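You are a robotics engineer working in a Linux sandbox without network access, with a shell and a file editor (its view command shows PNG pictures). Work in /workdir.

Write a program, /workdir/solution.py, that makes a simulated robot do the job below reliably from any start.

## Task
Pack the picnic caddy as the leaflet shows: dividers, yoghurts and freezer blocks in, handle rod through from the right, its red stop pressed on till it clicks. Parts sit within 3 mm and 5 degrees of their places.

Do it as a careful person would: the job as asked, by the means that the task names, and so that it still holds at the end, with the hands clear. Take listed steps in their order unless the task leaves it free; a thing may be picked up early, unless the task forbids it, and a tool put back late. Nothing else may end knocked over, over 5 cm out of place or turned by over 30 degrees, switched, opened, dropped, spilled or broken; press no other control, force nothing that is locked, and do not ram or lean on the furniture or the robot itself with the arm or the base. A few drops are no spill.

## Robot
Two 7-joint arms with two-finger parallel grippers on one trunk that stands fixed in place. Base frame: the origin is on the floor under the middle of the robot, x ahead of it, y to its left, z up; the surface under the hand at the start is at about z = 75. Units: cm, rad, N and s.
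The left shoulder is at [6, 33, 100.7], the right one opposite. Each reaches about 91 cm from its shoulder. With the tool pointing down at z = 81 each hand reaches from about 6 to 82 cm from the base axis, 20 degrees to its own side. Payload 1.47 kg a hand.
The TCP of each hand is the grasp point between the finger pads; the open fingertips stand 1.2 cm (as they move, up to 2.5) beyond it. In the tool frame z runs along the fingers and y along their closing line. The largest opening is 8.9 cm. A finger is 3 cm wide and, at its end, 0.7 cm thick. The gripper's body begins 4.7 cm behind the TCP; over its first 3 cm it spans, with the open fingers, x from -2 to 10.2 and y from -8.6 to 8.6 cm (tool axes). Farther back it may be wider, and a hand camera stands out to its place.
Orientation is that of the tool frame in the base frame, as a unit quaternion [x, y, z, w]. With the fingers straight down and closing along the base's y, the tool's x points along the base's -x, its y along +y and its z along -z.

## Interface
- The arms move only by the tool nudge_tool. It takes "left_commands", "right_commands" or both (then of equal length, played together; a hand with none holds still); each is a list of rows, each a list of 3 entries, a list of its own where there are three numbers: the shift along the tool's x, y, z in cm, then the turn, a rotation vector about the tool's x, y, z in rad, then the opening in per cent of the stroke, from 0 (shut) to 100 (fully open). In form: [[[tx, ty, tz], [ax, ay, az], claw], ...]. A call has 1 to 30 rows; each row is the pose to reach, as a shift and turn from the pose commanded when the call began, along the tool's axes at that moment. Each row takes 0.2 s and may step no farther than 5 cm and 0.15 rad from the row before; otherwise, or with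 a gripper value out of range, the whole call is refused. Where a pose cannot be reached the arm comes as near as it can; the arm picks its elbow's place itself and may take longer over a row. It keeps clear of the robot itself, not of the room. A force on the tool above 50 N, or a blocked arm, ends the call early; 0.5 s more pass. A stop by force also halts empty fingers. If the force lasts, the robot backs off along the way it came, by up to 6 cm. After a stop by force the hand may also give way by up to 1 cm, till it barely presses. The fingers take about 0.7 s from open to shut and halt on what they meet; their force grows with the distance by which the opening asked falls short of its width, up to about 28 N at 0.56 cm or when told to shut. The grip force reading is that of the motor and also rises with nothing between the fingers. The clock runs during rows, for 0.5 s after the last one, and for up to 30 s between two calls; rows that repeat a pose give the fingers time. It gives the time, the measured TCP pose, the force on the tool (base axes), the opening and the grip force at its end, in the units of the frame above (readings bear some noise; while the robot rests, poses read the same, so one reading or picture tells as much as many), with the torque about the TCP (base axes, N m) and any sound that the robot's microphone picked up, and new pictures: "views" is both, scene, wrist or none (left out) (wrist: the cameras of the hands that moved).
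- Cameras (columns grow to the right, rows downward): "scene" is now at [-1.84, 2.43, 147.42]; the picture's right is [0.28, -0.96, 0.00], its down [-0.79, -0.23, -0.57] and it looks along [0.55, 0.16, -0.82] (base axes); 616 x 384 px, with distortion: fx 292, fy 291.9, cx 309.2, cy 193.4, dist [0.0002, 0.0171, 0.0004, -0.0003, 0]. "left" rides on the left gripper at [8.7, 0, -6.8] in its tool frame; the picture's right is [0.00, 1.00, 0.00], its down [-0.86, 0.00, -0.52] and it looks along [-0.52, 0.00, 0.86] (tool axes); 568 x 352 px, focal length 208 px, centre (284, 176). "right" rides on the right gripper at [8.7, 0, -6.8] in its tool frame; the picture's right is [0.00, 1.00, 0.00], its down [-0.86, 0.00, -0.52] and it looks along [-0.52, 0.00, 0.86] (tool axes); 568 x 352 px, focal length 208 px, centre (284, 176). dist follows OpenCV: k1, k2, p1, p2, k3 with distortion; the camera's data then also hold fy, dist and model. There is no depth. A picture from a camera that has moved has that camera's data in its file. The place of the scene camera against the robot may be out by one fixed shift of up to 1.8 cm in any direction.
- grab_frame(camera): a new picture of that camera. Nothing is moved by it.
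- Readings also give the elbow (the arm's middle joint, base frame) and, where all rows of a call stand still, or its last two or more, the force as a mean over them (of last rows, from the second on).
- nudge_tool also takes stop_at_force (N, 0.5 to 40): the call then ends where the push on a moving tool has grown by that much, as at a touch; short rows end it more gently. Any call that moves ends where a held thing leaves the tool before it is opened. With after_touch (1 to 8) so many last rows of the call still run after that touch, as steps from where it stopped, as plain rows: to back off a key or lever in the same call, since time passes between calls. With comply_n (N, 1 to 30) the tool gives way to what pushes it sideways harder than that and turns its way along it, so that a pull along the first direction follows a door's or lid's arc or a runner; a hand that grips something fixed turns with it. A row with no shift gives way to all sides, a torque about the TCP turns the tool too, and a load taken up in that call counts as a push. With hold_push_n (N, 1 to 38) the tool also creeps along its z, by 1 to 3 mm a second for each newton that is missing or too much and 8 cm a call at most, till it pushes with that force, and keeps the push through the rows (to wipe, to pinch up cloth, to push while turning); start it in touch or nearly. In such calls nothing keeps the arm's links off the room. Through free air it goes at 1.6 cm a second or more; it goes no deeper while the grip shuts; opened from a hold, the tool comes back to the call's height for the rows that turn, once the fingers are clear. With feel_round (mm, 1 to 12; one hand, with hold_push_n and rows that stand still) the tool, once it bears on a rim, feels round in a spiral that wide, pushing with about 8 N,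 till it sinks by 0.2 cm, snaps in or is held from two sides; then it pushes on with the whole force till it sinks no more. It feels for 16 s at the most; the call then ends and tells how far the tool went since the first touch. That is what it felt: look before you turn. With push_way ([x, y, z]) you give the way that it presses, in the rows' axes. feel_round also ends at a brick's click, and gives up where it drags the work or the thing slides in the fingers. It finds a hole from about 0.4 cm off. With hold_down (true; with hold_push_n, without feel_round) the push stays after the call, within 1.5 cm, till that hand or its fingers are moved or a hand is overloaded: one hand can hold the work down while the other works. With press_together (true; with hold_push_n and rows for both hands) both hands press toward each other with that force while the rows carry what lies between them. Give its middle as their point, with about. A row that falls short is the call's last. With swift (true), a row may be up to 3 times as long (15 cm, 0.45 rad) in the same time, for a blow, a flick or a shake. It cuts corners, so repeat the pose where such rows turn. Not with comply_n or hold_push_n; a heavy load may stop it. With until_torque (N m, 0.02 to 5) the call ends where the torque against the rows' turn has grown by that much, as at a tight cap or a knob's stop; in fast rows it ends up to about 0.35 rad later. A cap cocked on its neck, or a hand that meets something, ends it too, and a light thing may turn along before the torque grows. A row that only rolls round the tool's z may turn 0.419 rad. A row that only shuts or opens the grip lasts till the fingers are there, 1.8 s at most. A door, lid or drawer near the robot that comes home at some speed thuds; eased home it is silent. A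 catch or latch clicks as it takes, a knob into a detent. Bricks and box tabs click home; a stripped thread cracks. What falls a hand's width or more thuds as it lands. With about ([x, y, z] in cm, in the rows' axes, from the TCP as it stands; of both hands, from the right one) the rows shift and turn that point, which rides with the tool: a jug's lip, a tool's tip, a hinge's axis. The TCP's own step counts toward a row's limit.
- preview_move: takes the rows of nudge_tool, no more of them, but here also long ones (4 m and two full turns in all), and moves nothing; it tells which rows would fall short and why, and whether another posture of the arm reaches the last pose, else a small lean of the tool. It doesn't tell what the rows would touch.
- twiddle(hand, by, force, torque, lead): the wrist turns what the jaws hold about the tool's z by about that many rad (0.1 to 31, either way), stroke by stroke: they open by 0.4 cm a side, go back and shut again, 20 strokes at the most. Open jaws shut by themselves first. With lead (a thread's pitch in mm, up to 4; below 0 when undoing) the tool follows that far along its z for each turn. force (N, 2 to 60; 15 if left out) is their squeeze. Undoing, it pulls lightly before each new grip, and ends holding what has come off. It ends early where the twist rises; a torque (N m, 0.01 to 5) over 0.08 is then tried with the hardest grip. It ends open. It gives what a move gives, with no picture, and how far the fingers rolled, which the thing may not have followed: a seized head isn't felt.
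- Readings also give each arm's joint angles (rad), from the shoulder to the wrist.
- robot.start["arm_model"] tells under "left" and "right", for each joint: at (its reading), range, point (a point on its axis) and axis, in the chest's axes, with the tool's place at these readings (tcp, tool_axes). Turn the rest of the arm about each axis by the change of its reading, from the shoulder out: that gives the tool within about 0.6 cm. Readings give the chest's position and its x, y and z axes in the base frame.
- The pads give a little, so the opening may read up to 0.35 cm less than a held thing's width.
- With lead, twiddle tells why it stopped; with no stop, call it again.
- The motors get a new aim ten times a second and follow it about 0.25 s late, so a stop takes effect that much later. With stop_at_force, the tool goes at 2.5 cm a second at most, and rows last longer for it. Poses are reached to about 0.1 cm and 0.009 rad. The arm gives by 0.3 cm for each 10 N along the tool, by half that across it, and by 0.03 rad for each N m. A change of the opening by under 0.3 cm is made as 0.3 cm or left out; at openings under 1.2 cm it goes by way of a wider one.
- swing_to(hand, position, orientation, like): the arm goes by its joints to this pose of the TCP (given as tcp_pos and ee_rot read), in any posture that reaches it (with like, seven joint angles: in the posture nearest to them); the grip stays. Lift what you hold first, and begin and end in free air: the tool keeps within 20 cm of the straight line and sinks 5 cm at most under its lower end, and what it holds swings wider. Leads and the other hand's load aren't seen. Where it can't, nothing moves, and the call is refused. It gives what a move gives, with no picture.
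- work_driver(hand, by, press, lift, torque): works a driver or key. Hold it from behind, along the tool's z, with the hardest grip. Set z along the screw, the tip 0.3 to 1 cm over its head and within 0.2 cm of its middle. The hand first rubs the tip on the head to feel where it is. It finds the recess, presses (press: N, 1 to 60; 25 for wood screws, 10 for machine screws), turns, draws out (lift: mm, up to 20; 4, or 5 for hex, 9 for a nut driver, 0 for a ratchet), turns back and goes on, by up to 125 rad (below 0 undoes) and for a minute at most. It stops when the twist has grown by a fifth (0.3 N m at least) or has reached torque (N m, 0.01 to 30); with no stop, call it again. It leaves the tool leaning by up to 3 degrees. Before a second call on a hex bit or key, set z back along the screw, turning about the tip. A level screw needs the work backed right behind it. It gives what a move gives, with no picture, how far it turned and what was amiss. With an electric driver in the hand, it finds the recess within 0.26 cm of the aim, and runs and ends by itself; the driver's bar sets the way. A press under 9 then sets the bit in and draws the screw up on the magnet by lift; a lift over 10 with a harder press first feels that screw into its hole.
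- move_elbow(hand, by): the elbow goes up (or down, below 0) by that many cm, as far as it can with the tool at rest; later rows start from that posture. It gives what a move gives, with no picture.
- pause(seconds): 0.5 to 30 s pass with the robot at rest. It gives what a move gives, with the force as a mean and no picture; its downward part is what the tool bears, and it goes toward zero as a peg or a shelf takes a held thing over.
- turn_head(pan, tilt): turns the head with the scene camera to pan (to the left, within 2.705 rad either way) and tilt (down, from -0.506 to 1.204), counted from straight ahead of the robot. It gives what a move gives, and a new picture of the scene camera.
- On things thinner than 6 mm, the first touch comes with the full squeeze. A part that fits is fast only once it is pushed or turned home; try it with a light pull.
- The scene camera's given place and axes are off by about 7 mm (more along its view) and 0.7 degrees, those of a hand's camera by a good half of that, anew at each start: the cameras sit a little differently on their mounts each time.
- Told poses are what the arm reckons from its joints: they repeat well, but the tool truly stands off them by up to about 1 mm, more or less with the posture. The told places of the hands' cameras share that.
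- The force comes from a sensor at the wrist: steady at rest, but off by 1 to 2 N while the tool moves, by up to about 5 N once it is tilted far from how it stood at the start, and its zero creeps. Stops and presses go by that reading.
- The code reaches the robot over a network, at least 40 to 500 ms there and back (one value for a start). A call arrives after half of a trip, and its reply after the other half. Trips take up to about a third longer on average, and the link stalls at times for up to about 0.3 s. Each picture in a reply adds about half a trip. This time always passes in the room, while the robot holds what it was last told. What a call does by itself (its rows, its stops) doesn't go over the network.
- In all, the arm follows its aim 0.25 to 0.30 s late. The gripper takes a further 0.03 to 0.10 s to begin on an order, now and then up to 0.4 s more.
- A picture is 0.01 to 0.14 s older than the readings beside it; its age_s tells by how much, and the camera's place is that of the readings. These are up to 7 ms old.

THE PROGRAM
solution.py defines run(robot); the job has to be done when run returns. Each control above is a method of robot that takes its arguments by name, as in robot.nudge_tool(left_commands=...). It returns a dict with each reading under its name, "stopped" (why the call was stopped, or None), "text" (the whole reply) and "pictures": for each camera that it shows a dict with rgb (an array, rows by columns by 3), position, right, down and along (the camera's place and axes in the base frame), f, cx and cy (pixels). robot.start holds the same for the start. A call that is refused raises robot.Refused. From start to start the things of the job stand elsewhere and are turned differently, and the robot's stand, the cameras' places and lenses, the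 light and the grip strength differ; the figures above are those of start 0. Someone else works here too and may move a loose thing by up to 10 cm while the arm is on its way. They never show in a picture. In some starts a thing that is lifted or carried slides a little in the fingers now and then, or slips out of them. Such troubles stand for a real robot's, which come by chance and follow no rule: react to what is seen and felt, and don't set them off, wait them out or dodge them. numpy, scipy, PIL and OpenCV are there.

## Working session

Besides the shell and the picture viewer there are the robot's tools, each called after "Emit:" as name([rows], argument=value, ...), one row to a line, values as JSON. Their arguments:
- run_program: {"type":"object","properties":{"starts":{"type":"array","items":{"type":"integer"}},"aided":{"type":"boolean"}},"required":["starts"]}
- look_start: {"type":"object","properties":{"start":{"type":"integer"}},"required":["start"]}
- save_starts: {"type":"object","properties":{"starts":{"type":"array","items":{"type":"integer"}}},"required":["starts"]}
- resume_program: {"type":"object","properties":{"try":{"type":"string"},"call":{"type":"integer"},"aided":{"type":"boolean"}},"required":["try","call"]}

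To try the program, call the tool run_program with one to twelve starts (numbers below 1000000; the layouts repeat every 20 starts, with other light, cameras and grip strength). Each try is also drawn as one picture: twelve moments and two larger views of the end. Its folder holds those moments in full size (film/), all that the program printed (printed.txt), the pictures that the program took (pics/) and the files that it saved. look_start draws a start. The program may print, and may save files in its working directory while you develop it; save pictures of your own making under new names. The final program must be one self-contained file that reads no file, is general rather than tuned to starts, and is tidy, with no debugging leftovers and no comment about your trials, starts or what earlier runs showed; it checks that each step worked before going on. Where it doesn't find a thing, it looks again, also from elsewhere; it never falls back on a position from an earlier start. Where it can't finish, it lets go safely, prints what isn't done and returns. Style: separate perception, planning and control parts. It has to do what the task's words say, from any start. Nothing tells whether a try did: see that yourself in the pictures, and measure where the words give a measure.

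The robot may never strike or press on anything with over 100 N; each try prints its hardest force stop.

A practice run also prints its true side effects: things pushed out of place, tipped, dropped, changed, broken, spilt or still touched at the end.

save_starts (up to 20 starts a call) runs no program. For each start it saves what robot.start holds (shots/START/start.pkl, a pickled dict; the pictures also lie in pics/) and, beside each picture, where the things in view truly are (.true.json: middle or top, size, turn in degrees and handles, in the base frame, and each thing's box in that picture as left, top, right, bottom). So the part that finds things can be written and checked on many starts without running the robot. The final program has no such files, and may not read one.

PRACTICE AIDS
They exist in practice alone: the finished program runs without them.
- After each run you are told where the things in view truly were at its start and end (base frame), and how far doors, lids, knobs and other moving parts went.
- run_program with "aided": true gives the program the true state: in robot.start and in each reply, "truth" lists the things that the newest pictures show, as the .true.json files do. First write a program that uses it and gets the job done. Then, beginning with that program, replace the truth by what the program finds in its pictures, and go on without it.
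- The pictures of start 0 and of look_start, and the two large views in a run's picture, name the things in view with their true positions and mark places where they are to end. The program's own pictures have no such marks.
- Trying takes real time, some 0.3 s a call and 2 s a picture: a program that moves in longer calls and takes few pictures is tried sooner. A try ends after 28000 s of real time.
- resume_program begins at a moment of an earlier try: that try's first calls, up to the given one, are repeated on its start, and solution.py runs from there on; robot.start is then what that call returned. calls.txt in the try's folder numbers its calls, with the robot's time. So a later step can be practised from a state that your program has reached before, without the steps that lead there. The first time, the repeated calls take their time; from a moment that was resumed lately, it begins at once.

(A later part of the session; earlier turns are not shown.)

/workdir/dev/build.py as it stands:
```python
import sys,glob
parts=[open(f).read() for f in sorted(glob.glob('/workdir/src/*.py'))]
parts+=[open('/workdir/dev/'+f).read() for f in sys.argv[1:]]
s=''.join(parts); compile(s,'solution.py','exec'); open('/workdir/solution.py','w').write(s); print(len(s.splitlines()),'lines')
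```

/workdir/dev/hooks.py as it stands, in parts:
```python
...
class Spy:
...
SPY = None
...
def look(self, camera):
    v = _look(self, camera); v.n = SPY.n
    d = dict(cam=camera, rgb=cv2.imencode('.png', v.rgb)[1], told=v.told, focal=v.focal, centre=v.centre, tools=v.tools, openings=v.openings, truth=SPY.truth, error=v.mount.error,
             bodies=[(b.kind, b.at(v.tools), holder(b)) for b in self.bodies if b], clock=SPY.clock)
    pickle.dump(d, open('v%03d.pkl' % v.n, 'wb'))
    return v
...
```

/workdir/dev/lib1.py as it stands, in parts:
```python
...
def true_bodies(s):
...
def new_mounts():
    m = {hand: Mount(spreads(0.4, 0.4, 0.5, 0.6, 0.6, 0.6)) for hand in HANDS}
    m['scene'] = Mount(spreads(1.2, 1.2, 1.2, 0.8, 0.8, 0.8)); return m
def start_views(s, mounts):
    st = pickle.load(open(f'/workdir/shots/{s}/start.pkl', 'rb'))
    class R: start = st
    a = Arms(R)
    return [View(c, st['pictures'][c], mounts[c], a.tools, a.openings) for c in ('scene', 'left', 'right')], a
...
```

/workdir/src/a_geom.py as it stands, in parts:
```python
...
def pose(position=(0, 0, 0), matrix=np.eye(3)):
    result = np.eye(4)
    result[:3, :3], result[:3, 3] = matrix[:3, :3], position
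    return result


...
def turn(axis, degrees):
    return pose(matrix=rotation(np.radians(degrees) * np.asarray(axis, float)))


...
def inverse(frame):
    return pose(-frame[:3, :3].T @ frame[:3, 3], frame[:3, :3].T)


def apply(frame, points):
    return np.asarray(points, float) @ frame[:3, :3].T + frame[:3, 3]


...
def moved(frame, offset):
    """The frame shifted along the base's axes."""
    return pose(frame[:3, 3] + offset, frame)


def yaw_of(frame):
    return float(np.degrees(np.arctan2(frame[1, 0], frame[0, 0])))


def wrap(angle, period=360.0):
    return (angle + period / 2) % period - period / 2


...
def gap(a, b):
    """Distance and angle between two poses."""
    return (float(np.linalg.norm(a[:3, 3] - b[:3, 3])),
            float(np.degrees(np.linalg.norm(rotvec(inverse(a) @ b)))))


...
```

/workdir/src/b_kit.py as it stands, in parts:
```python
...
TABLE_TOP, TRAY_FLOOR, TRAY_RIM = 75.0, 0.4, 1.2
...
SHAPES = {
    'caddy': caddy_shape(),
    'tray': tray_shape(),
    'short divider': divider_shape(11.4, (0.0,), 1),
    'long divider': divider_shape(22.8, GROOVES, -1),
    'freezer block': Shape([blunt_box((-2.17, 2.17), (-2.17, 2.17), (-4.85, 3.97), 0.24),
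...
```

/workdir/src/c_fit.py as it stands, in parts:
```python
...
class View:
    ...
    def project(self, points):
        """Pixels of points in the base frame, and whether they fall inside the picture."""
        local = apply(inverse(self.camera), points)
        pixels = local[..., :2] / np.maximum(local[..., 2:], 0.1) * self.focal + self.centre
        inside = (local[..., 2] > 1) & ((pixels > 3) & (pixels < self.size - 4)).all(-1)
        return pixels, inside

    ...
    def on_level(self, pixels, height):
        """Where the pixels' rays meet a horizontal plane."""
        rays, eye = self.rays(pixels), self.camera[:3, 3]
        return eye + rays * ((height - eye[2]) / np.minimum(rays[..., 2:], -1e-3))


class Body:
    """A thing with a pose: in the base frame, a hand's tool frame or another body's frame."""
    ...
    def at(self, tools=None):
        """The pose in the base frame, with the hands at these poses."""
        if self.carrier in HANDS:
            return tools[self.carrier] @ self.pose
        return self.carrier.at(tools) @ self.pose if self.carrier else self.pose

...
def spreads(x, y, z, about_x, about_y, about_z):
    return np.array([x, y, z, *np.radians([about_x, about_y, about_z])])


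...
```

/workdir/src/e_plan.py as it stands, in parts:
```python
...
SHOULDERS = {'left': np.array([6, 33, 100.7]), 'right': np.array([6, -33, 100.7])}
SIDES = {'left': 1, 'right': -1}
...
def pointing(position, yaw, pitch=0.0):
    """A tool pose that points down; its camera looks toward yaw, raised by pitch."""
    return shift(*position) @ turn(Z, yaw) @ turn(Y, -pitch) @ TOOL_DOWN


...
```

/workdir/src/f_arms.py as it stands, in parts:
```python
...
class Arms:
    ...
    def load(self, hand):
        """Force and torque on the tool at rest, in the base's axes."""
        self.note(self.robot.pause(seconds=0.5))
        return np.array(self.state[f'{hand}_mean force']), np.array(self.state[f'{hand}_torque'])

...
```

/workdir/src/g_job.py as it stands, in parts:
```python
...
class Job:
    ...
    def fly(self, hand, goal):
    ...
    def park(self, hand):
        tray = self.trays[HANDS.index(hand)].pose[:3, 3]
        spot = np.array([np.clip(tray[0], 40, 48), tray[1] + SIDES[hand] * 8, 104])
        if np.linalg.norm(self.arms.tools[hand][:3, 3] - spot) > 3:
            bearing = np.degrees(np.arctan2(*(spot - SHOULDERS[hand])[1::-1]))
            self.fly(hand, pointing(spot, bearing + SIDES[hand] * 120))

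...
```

View /workdir/m0.png

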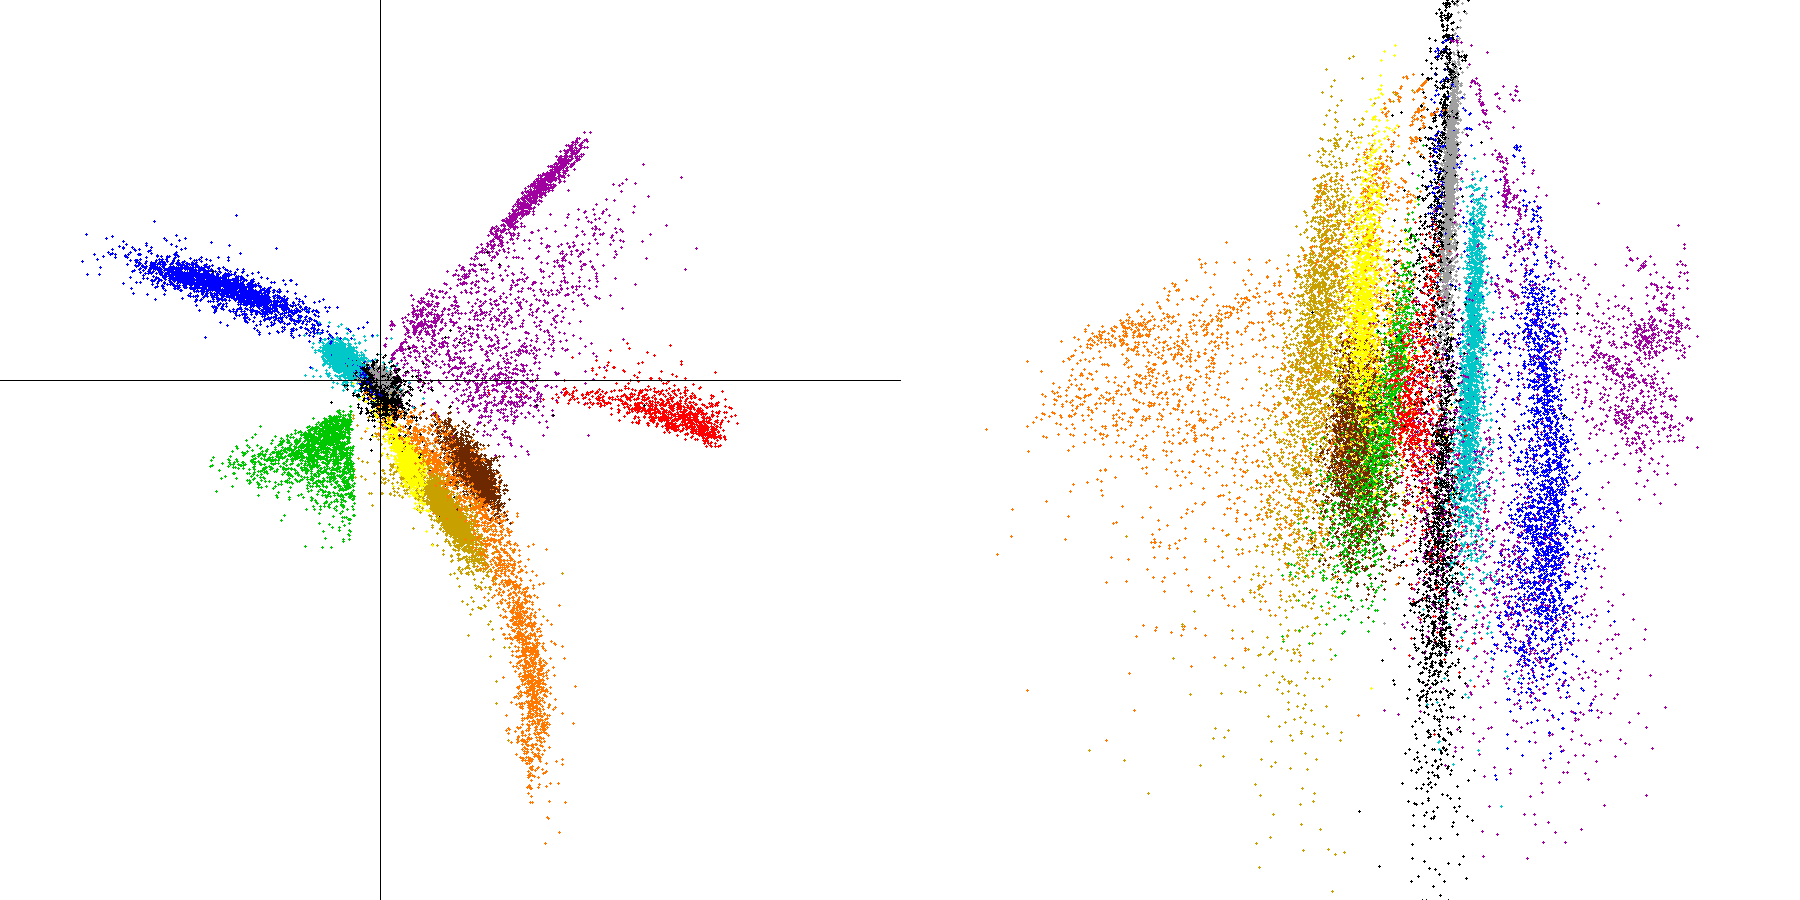

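```bash
cd /workdir && cat > src/d_find.py <<'EOF'


# ======================================================================================
# Perception: finding things by their colour and shape
# ======================================================================================

# Hue and its tolerance, then the least and the greatest depth of colour, against the table's white.
TINTS = {
    'tray': (150, 30, 0.07, 0.28),
    'caddy': (-63, 9, 0.27, 0.75),
    'label': (-130, 30, 0.14, 1.0),
    'short divider': (-72, 10, 0.14, 0.40),
    'long divider': (-72, 10, 0.14, 0.40),
    'freezer block': (148, 16, 0.28, 2.0),
    'grape yoghurt': (24, 38, 0.14, 2.0),
    'orange yoghurt': (-57, 15, 0.22, 2.0),
    'rod': (-43, 12, 0.22, 0.65),
    'stop': (-6, 12, 0.5, 2.0),
}
YAW_STEPS = {'tray': 3, 'caddy': 5, 'short divider': 6, 'long divider': 3, 'rod': 2.5}
UPSIDE_DOWN = turn(X, 180)
RESTING = spreads(0.6, 0.6, 0.04, 0.2, 0.2, 4)
PROPPED = spreads(0.6, 0.6, 0.6, 4, 4, 4)


def pixel_grid(view):
    return np.stack(np.meshgrid(*map(np.arange, view.size)), -1)


def balance_white(view):
    """Take the camera's colour cast from the bright, nearly grey pixels at the table's level."""
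    spots = view.on_level(pixel_grid(view)[::3, ::3], TABLE_TOP)
    colours = view.rgb[::3, ::3][(np.abs(spots[..., :2] - [42, 15]) < [20, 50]).all(-1)].astype('f4')
    colours = colours[(colours.max(1) < 250) & (colours.min(1) > 0.8 * colours.max(1))]
    if len(colours) > 100:
        colours = colours[colours.sum(1) >= np.median(colours.sum(1))]
        view.mount.gains = np.median(colours.mean(1, keepdims=True) / colours, axis=0)


def likeness(view, kind):
    """How much each pixel has the colour of a kind of thing, from 0 to 1."""
    logs = np.log(cv2.GaussianBlur(view.rgb.astype('f4'), (0, 0), 0.7) * view.mount.gains + 12)
    red, blue = logs[..., 0] - logs[..., 1], logs[..., 2] - logs[..., 1]
    hue, tolerance, least, greatest = TINTS[kind]
    depth = np.hypot(red, blue)
    margins = ((tolerance - np.abs(wrap(np.degrees(np.arctan2(blue, red)) - hue))) / 6,
               (depth - least) / 0.05, (greatest - depth) / 0.1)
    return np.clip(np.minimum.reduce(margins) + 0.5, 0, 1)


def uncovered(view, bodies):
    """1 for the pixels that show neither a gripper nor one of the bodies, else 0."""
    mask = np.ones(view.rgb.shape[:2], 'f4')
    for solids, frame in view.grippers + [(body.shape, body.at(view.tools)) for body in bodies]:
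        for corners in solids.corners:
            points = apply(frame, corners)
            if (apply(inverse(view.camera), points)[:, 2] > 0.5).all():
                cv2.fillConvexPoly(mask, cv2.convexHull(view.project(points)[0].round().astype(np.int32)), 0.0)
    return cv2.erode(mask, np.ones((3, 3)))


def sample(image, pixels):
    pixels = pixels.astype('f4')
    return cv2.remap(image, pixels[..., 0], pixels[..., 1], cv2.INTER_LINEAR)


def attitudes(kind, fallen):
    """The ways, up to a half turn, in which a kind of thing stands or lies."""
    if kind == 'rod' or fallen:
        tipped = turn(X if 'divider' in kind else Y, 90)
        return [turn(Z, yaw) @ tipped for yaw in np.arange(0, 180, YAW_STEPS.get(kind, 12))]
    if kind == 'freezer block':
        return [turn(Z, yaw) for yaw in range(0, 90, 10)]
    return [turn(Z, yaw) for yaw in np.arange(0, 180, YAW_STEPS.get(kind, 180))]


def probes(shape, attitude, cell):
    """Points inside a shape at rest on a level, and points just beside it."""
    corners = apply(attitude, np.vstack(shape.corners))
    frame = moved(attitude, -corners[:, 2].min() * Z)
    points = np.random.default_rng(0).uniform(shape.low - 4 * cell, shape.high + 4 * cell, (6000, 3))
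    inside = points[shape.depth(points) < 0][:120]
    planes, points = ConvexHull(corners[:, :2]).equations, apply(frame, points)
    aside = (points[:, :2] @ planes[:, :2].T + planes[:, 2]).max(1)
    beside = (aside > 1.5 * cell) & (aside < 3.5 * cell) & (points[:, 2] > 0) & (points[:, 2] < np.ptp(corners[:, 2]))
    return frame, apply(frame, inside), points[beside][:80]


def candidates(kind, views, area, known, fallen, count):
    """The likeliest poses within an area, given by its corners, from where the views show the colour."""
    shape, cell = SHAPES[kind], 0.8 if kind in ('tray', 'caddy') else 0.4
    rim = int(np.linalg.norm(np.maximum(-shape.low, shape.high)[:2 if kind == 'tray' else 3]) / cell) + 8
    xs, ys = (np.arange(low - rim * cell, high + rim * cell, cell) for low, high in zip(*area))
    grid = np.stack(np.meshgrid(xs, ys, [TABLE_TOP + TRAY_FLOOR], indexing='ij'), -1)[:, :, 0]
    alike = [body for body in known if abs(TINTS[body.kind][0] - TINTS[kind][0]) < 32 and body.kind != 'tray' or body.kind == kind]
    maps = [np.dstack([likeness(view, kind) * seen, seen]) for view in views for seen in [uncovered(view, alike)]]

    @lru_cache(None)
    def level(height):
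        layers = []
        for view, image in zip(views, maps):
            pixels, inside = view.project(grid + height * cell * Z)
            layers.append(sample(image, pixels) * inside[..., None])
        like, seen = np.moveaxis(layers, -1, 0)
        return like.sum(0) / (seen.sum(0) + 0.2), (like + 1 - seen).min(0) * seen.max(0)

    def mean_at(points, layer):
        return sum(level(k)[layer][rim + i:len(xs) - rim + i, rim + j:len(ys) - rim + j]
                   for i, j, k in np.round(points / cell).astype(int)) / len(points)

    turns = attitudes(kind, fallen)
    frame, inside, beside = probes(shape, turns[0], cell)
    spins = [attitude @ inverse(turns[0]) for attitude in turns]
    scores = np.array([mean_at(apply(spin, inside), 0) - 0.7 * mean_at(apply(spin, beside), 1) for spin in spins])
    best = scores.max(0)
    peaks = np.argwhere((best >= cv2.dilate(best, np.ones((7, 7)))) & (best > max(0.15, 0.4 * best.max())))
    peaks = sorted(peaks, key=lambda peak: -best[tuple(peak)])[:count]
    return [(float(best[i, j]), moved(spins[scores[:, i, j].argmax()] @ frame, grid[rim + i, rim + j] - TRAY_FLOOR * Z))
            for i, j in peaks]
EOF
sed -i '/^RESTING = spreads(0.6/d' src/g_job.py
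cat > dev/c4.py <<'EOF'
exec(open('/workdir/dev/lib1.py').read())
out=pickle.load(open('/workdir/dev/colours.pkl','rb'))
for s in map(int, sys.argv[1:]):
    M = new_mounts(); V, a = start_views(s, M); B = true_bodies(s)
    errs=[]
    for v in V:
        balance_white(v)
        w=np.median([o for o in out if o[0]==s and o[1]==v.name][0][2]['table'][:,:3],0)*v.mount.gains
        errs.append(np.log(w[[0,2]]/w[1]))
    print(s,'wb',np.ravel(errs))
    for kind,n in (('tray',2),('caddy',1)):
        t=time.time()
        C=candidates(kind,V,((25,-35),(70,70)),[],False,4)
        r=[]
        for sc,fr in C:
            b=min([b for b in B if b.kind==kind],key=lambda b:gap(b.pose,fr)[0])
            r.append((round(sc,2),round(gap(b.pose,fr)[0],1),round(wrap(yaw_of(fr)-yaw_of(b.pose),180))))
        print('  ',kind,r,round(time.time()-t,1))
EOF
python dev/c4.py $(seq 0 19)
```

```text
0 wb [ 0.02 -0.01  0.01 -0.02  0.02 -0.02]
   tray [(0.54, 0.4, 3), (0.41, 5.5, 3), (0.4, 1.0, -1), (0.39, 9.2, 0)] 0.1
   caddy [(0.87, 0.4, 0), (0.35, 15.8, 55)] 0.2
1 wb [ 0.01 -0.01  0.01  0.    0.01 -0.  ]
   tray [(0.5, 1.5, -6), (0.44, 1.5, 0), (0.39, 9.7, 12), (0.36, 8.9, -6)] 0.1
   caddy [(0.74, 0.4, 1), (0.37, 12.5, -14)] 0.2
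2 wb [ 0. -0.  0. -0. -0. -0.]
   tray [(0.46, 2.7, -3), (0.31, 1.9, 9), (0.31, 9.9, 27), (0.3, 7.2, -87)] 0.1
   caddy [(0.54, 1.9, -12), (0.52, 4.3, 33), (0.5, 6.0, 33), (0.5, 35.0, 3)] 0.2
3 wb [ 0.01 -0.   -0.    0.   -0.    0.  ]
   tray [(0.56, 2.5, -2), (0.38, 4.8, 1), (0.36, 1.5, 6), (0.31, 5.8, 6)] 0.1
   caddy [(0.7, 0.4, 1), (0.46, 10.3, 16), (0.34, 15.0, -69), (0.34, 32.8, 16)] 0.2
4 wb [-0.   -0.01  0.01  0.    0.   -0.  ]
   tray [(0.42, 3.8, 5), (0.39, 8.4, 41), (0.34, 2.3, 12), (0.33, 3.5, 6)] 0.1
   caddy [(0.75, 1.5, 0), (0.51, 10.3, 10), (0.39, 29.9, -90), (0.39, 32.2, 85)] 0.2
5 wb [-0. -0.  0. -0. -0. -0.]
   tray [(0.55, 1.6, 0), (0.41, 8.9, -6), (0.4, 4.1, 0), (0.4, 1.8, 4)] 0.1
   caddy [(0.74, 0.8, 0)] 0.2
6 wb [ 0.   -0.   -0.   -0.    0.   -0.01]
   tray [(0.51, 3.3, 2), (0.5, 0.5, -1), (0.4, 5.1, 2), (0.4, 5.9, -1)] 0.1
   caddy [(0.66, 1.8, -4), (0.64, 1.9, -9), (0.46, 12.5, -44), (0.28, 53.1, -29)] 0.2
7 wb [ 0. -0.  0.  0. -0.  0.]
   tray [(0.49, 1.9, -7), (0.34, 1.7, 6), (0.34, 8.3, -88), (0.33, 9.2, 23)] 0.1
   caddy [(0.59, 1.1, -10), (0.49, 7.6, -25), (0.48, 8.1, 30), (0.45, 35.6, -5)] 0.2
8 wb [ 0.01 -0.02  0.02 -0.01  0.01 -0.01]
   tray [(0.52, 0.1, 3), (0.42, 6.3, 54), (0.39, 1.0, 5), (0.39, 4.7, 3)] 0.1
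   caddy [(0.85, 0.4, 0), (0.6, 9.1, 20), (0.37, 12.7, 35), (0.35, 21.2, 5)] 0.2
9 wb [ 0. -0.  0. -0.  0. -0.]
   tray [(0.48, 1.0, -1), (0.38, 1.6, 4), (0.36, 8.7, 14), (0.35, 5.8, 7)] 0.1
   caddy [(0.66, 0.9, 0), (0.46, 8.2, 30), (0.29, 32.0, -25), (0.29, 51.0, -35)] 0.2
10 wb [ 0.01 -0.02  0.01 -0.01  0.01 -0.  ]
   tray [(0.49, 0.4, 4), (0.39, 1.2, 1), (0.36, 6.4, -89), (0.36, 9.0, 19)] 0.1
   caddy [(0.81, 0.8, 2), (0.43, 10.4, 52), (0.38, 20.4, 12), (0.38, 39.9, -23)] 0.2
11 wb [ 0.01 -0.    0.01 -0.    0.   -0.  ]
   tray [(0.48, 1.4, 1), (0.36, 1.8, 5), (0.36, 9.6, 19), (0.35, 7.5, -83)] 0.1
   caddy [(0.7, 1.0, 1), (0.51, 7.2, 76), (0.49, 7.4, 26), (0.43, 13.8, -39)] 0.2
12 wb [ 0.01 -0.    0.    0.    0.   -0.  ]
   tray [(0.46, 1.9, -3), (0.44, 6.9, 3), (0.41, 8.8, 39), (0.37, 2.1, 4)] 0.1
   caddy [(0.68, 0.4, -2), (0.49, 9.0, 23), (0.34, 51.5, 38), (0.33, 37.3, 28)] 0.2
13 wb [ 0.   -0.    0.01 -0.   -0.    0.  ]
   tray [(0.54, 1.8, -2), (0.39, 7.9, -89), (0.38, 6.2, 4), (0.3, 1.8, 8)] 0.1
   caddy [(0.69, 0.1, 1), (0.49, 9.0, -79), (0.41, 12.7, -29), (0.33, 51.4, -4)] 0.2
14 wb [ 0.01 -0.   -0.    0.   -0.   -0.  ]
   tray [(0.51, 2.7, -9), (0.38, 10.1, -6), (0.38, 0.9, -4), (0.37, 6.7, 87)] 0.1
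   caddy [(0.77, 2.2, 0), (0.47, 8.2, 80), (0.46, 9.5, 85)] 0.2
15 wb [ 0.01 -0.02  0.01 -0.02  0.   -0.01]
   tray [(0.47, 4.1, -5), (0.35, 8.2, -2), (0.3, 2.4, 3), (0.28, 5.8, 0)] 0.1
   caddy [(0.65, 1.8, -3), (0.46, 10.9, -63), (0.4, 31.3, -3), (0.39, 31.3, 2)] 0.2
16 wb [ 0.01 -0.    0.   -0.    0.01 -0.02]
   tray [(0.57, 1.2, -1), (0.45, 1.1, 11), (0.43, 7.8, 89), (0.4, 6.8, -1)] 0.1
   caddy [(0.85, 0.9, 0)] 0.2
17 wb [-0.   -0.01 -0.    0.01  0.    0.  ]
   tray [(0.49, 3.7, 5), (0.48, 0.4, 2), (0.38, 1.0, 9), (0.37, 7.7, -88)] 0.1
   caddy [(0.76, 1.0, -4)] 0.2
18 wb [ 0.01 -0.01 -0.   -0.   -0.    0.  ]
   tray [(0.51, 1.4, 0), (0.37, 1.8, 7), (0.36, 5.1, 0), (0.35, 9.4, -9)] 0.1
   caddy [(0.68, 2.0, 0), (0.53, 6.3, 25), (0.45, 44.6, -40), (0.41, 58.6, -30)] 0.2
19 wb [ 0.01 -0.01  0.   -0.01 -0.   -0.  ]
   tray [(0.49, 0.4, 0), (0.35, 2.0, 7), (0.34, 7.4, -3), (0.33, 8.6, 6)] 0.1
   caddy [(0.72, 1.6, -3), (0.41, 9.9, -13), (0.38, 11.3, 82), (0.33, 48.9, -38)] 0.2
```

```bash
cd /workdir && python - <<'EOF'
s=open('src/d_find.py').read()
s=s.replace("""    maps = [np.dstack([likeness(view, kind) * seen, seen]) for view in views for seen in [uncovered(view, alike)]]
""","""    maps = []
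    for view in views:
        seen = uncovered(view, alike)
        for cover in ON_A_TRAY if kind == 'tray' else ():
            seen *= 1 - cv2.dilate(likeness(view, cover), np.ones((3, 3)))
        maps.append(np.dstack([likeness(view, kind) * seen, seen]))
""")
s=s.replace("UPSIDE_DOWN =","ON_A_TRAY = ('freezer block', 'grape yoghurt', 'orange yoghurt', 'short divider')\nUPSIDE_DOWN =")
s=s.replace("(6000, 3))","(20000, 3))").replace("< 0][:120]","< 0][:round(400 * cell ** 1.5 + 50)]").replace("points[beside][:80]","points[beside][:len(inside)]")
s=s.replace("""        like, seen = np.moveaxis(layers, -1, 0)
        return like.sum(0) / (seen.sum(0) + 0.2), (like + 1 - seen).min(0) * seen.max(0)

    def mean_at(points, layer):
        return sum(level(k)[layer][rim""","""        like, seen = np.moveaxis(sum(layers), -1, 0)
        return (like + 0.05) / (seen + 0.15)

    def mean_at(points):
        return sum(level(k)[rim""")
s=s.replace("mean_at(apply(spin, inside), 0) - 0.7 * mean_at(apply(spin, beside), 1)","mean_at(apply(spin, inside)) - 0.7 * mean_at(apply(spin, beside))")
open('src/d_find.py','w').write(s)
EOF
python dev/c4.py $(seq 0 19) | grep -v wb
```

```text
   tray [(0.68, 0.8, 0), (0.58, 0.7, 2), (0.28, 13.9, 87)] 0.4
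   caddy [(0.74, 0.4, 0), (0.31, 14.8, 55)] 0.3
   tray [(0.66, 1.1, 3), (0.65, 0.4, 0), (0.32, 11.1, -3)] 0.3
   caddy [(0.65, 0.4, 1)] 0.3
   tray [(0.58, 1.2, 3), (0.49, 0.4, -3), (0.38, 5.5, 84), (0.33, 8.4, -90)] 0.3
   caddy [(0.49, 2.5, -12), (0.47, 46.2, 3), (0.46, 48.7, 3), (0.46, 42.1, 3)] 0.3
   tray [(0.62, 0.2, 1), (0.48, 0.7, -3), (0.36, 5.5, -90), (0.29, 8.2, -90)] 0.3
   caddy [(0.6, 0.4, 1), (0.33, 43.6, 31), (0.33, 46.1, 31), (0.32, 40.0, 21)] 0.3
   tray [(0.53, 1.9, 0), (0.49, 1.5, -1), (0.4, 6.7, -90), (0.29, 13.9, -3)] 0.3
   caddy [(0.63, 1.5, 0), (0.38, 10.3, 5), (0.38, 14.9, -5), (0.35, 28.3, 75)] 0.3
   tray [(0.64, 0.8, 3), (0.56, 1.4, 1)] 0.3
   caddy [(0.65, 0.2, 0), (0.38, 9.4, 10)] 0.3
   tray [(0.61, 1.6, 5), (0.56, 0.8, 3), (0.28, 13.7, 83), (0.25, 11.3, -66)] 0.3
   caddy [(0.55, 1.3, 6), (0.3, 51.6, -24), (0.23, 45.4, 6), (0.22, 44.1, 61)] 0.4
   tray [(0.6, 0.9, 2), (0.5, 0.1, -3), (0.41, 5.1, 84), (0.38, 8.4, 83)] 0.4
   caddy [(0.55, 2.5, -10), (0.41, 35.9, 5), (0.41, 45.8, 15), (0.4, 38.7, 20)] 0.3
   tray [(0.7, 0.1, 3), (0.6, 0.2, -1), (0.38, 8.1, 5), (0.3, 13.0, -4)] 0.3
   caddy [(0.7, 0.4, 0), (0.34, 14.5, 35), (0.31, 20.8, 0)] 0.3
   tray [(0.64, 0.2, 2), (0.56, 0.6, 1), (0.33, 8.8, 4)] 0.4
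   caddy [(0.59, 1.6, 5), (0.32, 14.1, -25), (0.31, 32.0, -5), (0.31, 51.0, -30)] 0.5
   tray [(0.65, 0.4, -2), (0.56, 0.8, -2), (0.28, 14.1, 85)] 0.4
   caddy [(0.68, 0.8, 2), (0.38, 40.5, -23), (0.37, 51.6, -68), (0.36, 41.5, -28)] 0.5
   tray [(0.64, 0.5, 4), (0.59, 0.4, -1), (0.3, 10.0, -79)] 0.3
   caddy [(0.6, 0.2, -4), (0.34, 50.7, 16), (0.32, 45.9, -54), (0.31, 46.1, -24)] 0.3
   tray [(0.61, 2.1, 3), (0.55, 0.5, 1), (0.32, 14.0, 87)] 0.3
   caddy [(0.57, 1.1, -2), (0.37, 9.7, 68), (0.32, 48.6, 3), (0.32, 40.4, 23)] 0.4
   tray [(0.67, 1.4, -2), (0.45, 0.8, -1), (0.33, 12.1, 88), (0.3, 6.4, -88)] 0.4
   caddy [(0.6, 0.8, 1), (0.36, 52.7, -4), (0.36, 48.1, -9), (0.32, 37.9, 21)] 0.3
   tray [(0.61, 1.3, 0), (0.57, 1.8, 5), (0.36, 7.9, 89)] 0.3
   caddy [(0.67, 1.9, 0), (0.39, 8.2, 85), (0.27, 12.7, -85)] 0.3
   tray [(0.59, 0.6, 1), (0.46, 2.3, 0), (0.32, 7.2, -90)] 0.3
   caddy [(0.55, 0.8, -3), (0.37, 12.5, -48), (0.36, 53.1, -28), (0.35, 49.4, -28)] 0.3
   tray [(0.68, 1.2, -1), (0.66, 0.8, 2), (0.53, 6.8, -1), (0.32, 14.1, -7)] 0.3
   caddy [(0.74, 0.9, 0)] 0.4
   tray [(0.66, 0.9, 2), (0.58, 0.2, -3), (0.31, 10.4, -87)] 0.3
   caddy [(0.64, 0.2, 1)] 0.3
   tray [(0.64, 1.4, 0), (0.47, 0.7, 1), (0.31, 6.2, -89), (0.27, 12.8, 87)] 0.3
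   caddy [(0.57, 1.2, 0), (0.43, 44.6, -40), (0.41, 36.9, 0), (0.4, 58.6, -30)] 0.3
   tray [(0.61, 0.7, 0), (0.48, 0.9, -2), (0.32, 13.1, 84), (0.29, 12.4, 72)] 0.3
   caddy [(0.63, 1.0, -3), (0.35, 48.2, -33), (0.32, 36.5, -3), (0.31, 40.2, 2)] 0.3
```

```bash
cd /workdir && cat > dev/r2.py <<'EOF'

def run(robot):
    global SPY
    robot = SPY = Spy(robot)
    job = Job(robot); arms = job.arms
    V = [job.look(c) for c in ('scene', 'left', 'right')]
    for v in V: balance_white(v)
    C = [f for _, f in candidates('tray', V, ((25, -35), (70, 70)), [], False, 6)]
    T = [C[0], next(f for f in C if gap(f, C[0])[0] > 30)]
    job.trays = [Body('tray', f) for f in sorted(T, key=lambda f: -f[1, 3])]
    l, r = [t.pose[:3, 3] for t in job.trays]
    job.caddy = Body('caddy', candidates('caddy', V, ((l[0] - 6, r[1] + 15), (l[0] + 18, l[1] - 15)), [], False, 1)[0][1])
    for hand, spot in (('right', r), ('left', 0.55 * job.caddy.pose[:3, 3] + 0.45 * l)):
        spot = np.array([max(spot[0], 42), spot[1], 99])
        bearing = np.degrees(np.arctan2(*(spot - SHOULDERS[hand])[1::-1]))
        for roll, pitch in ((310, 0), (230, 12), (140, 0), (50, 12)) if hand == 'left' else ((50, 12), (140, 0), (230, 12), (310, 0)):
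            job.fly(hand, pointing(spot, bearing + SIDES[hand] * roll, pitch))
            job.look(hand)
        job.park(hand)
    job.look('scene')
EOF
python dev/build.py hooks.py r2.py; python - <<'EOF'
import pickle
for s in range(20):
    d=pickle.load(open(f'/workdir/shots/{s}/start.pkl','rb')); print(s,d['left_joint angles'][6],d['right_joint angles'][6],d['left_tcp_pos'],d['right_tcp_pos'])
EOF
```

```text
1265 lines
0 -2.443 -2.532 [36.17, 28.92, 112.21] [45.98, -5.4, 110.76]
1 -2.51 -2.594 [40.03, 33.57, 105.43] [45.44, -8.66, 102.55]
2 -2.417 -2.436 [36.56, 14.06, 108.28] [36.93, -13.09, 110.19]
3 -2.424 -2.449 [37.6, 26.89, 111.92] [38.81, -5.25, 107.1]
4 2.152 -2.442 [29.76, 65.33, 102.08] [37.56, -11.04, 107.94]
5 -2.457 -2.543 [37.86, 10.07, 108.1] [39.98, -23.3, 106.86]
6 -2.56 -2.429 [45.79, 6.8, 101.68] [38.24, -31.74, 108.65]
7 -2.67 -2.426 [43.31, 16.42, 101.91] [36.54, -14.17, 108.15]
8 -2.417 -2.429 [36.54, 14.1, 108.28] [43.25, -16.65, 105.05]
9 -2.337 -2.473 [38.58, 25.47, 106.5] [38.4, -7.89, 111.67]
10 -2.478 -2.616 [38.45, 7.27, 112.1] [42.81, -32.0, 104.16]
11 2.791 -2.445 [40.65, 39.31, 110.84] [46.25, -0.58, 106.39]
12 -2.482 -2.419 [35.46, 16.58, 110.21] [40.62, -22.23, 105.24]
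13 -2.602 -2.414 [44.46, 12.8, 103.96] [35.33, -16.8, 110.81]
14 -2.543 -2.429 [44.18, 13.75, 105.88] [40.05, -23.34, 109.14]
15 -2.602 -2.424 [45.48, 25.36, 101.83] [35.98, -15.45, 111.23]
16 -2.375 -2.625 [41.69, 20.18, 102.13] [44.89, -11.28, 103.92]
17 -2.681 -2.426 [42.8, 17.63, 105.0] [40.3, -22.76, 107.65]
18 -2.653 -2.447 [43.08, 25.86, 108.26] [43.21, -16.49, 102.81]
19 -2.468 -2.426 [36.83, 13.44, 111.52] [40.0, -23.25, 107.68]
```

```bash
cd /workdir && python - <<'EOF'
s=open('dev/r2.py').read()
s=s.replace("((310, 0), (230, 12), (140, 0), (50, 12)) if hand == 'left' else ((50, 12), (140, 0), (230, 12), (310, 0))","((50, 12), (140, 0), (230, 12), (310, 0))[::1 if arms.state[hand + '_joint angles'][6] < 0 else -1]")
open('dev/r2.py','w').write(s)
EOF
python dev/build.py hooks.py r2.py
```

```text
1265 lines
```

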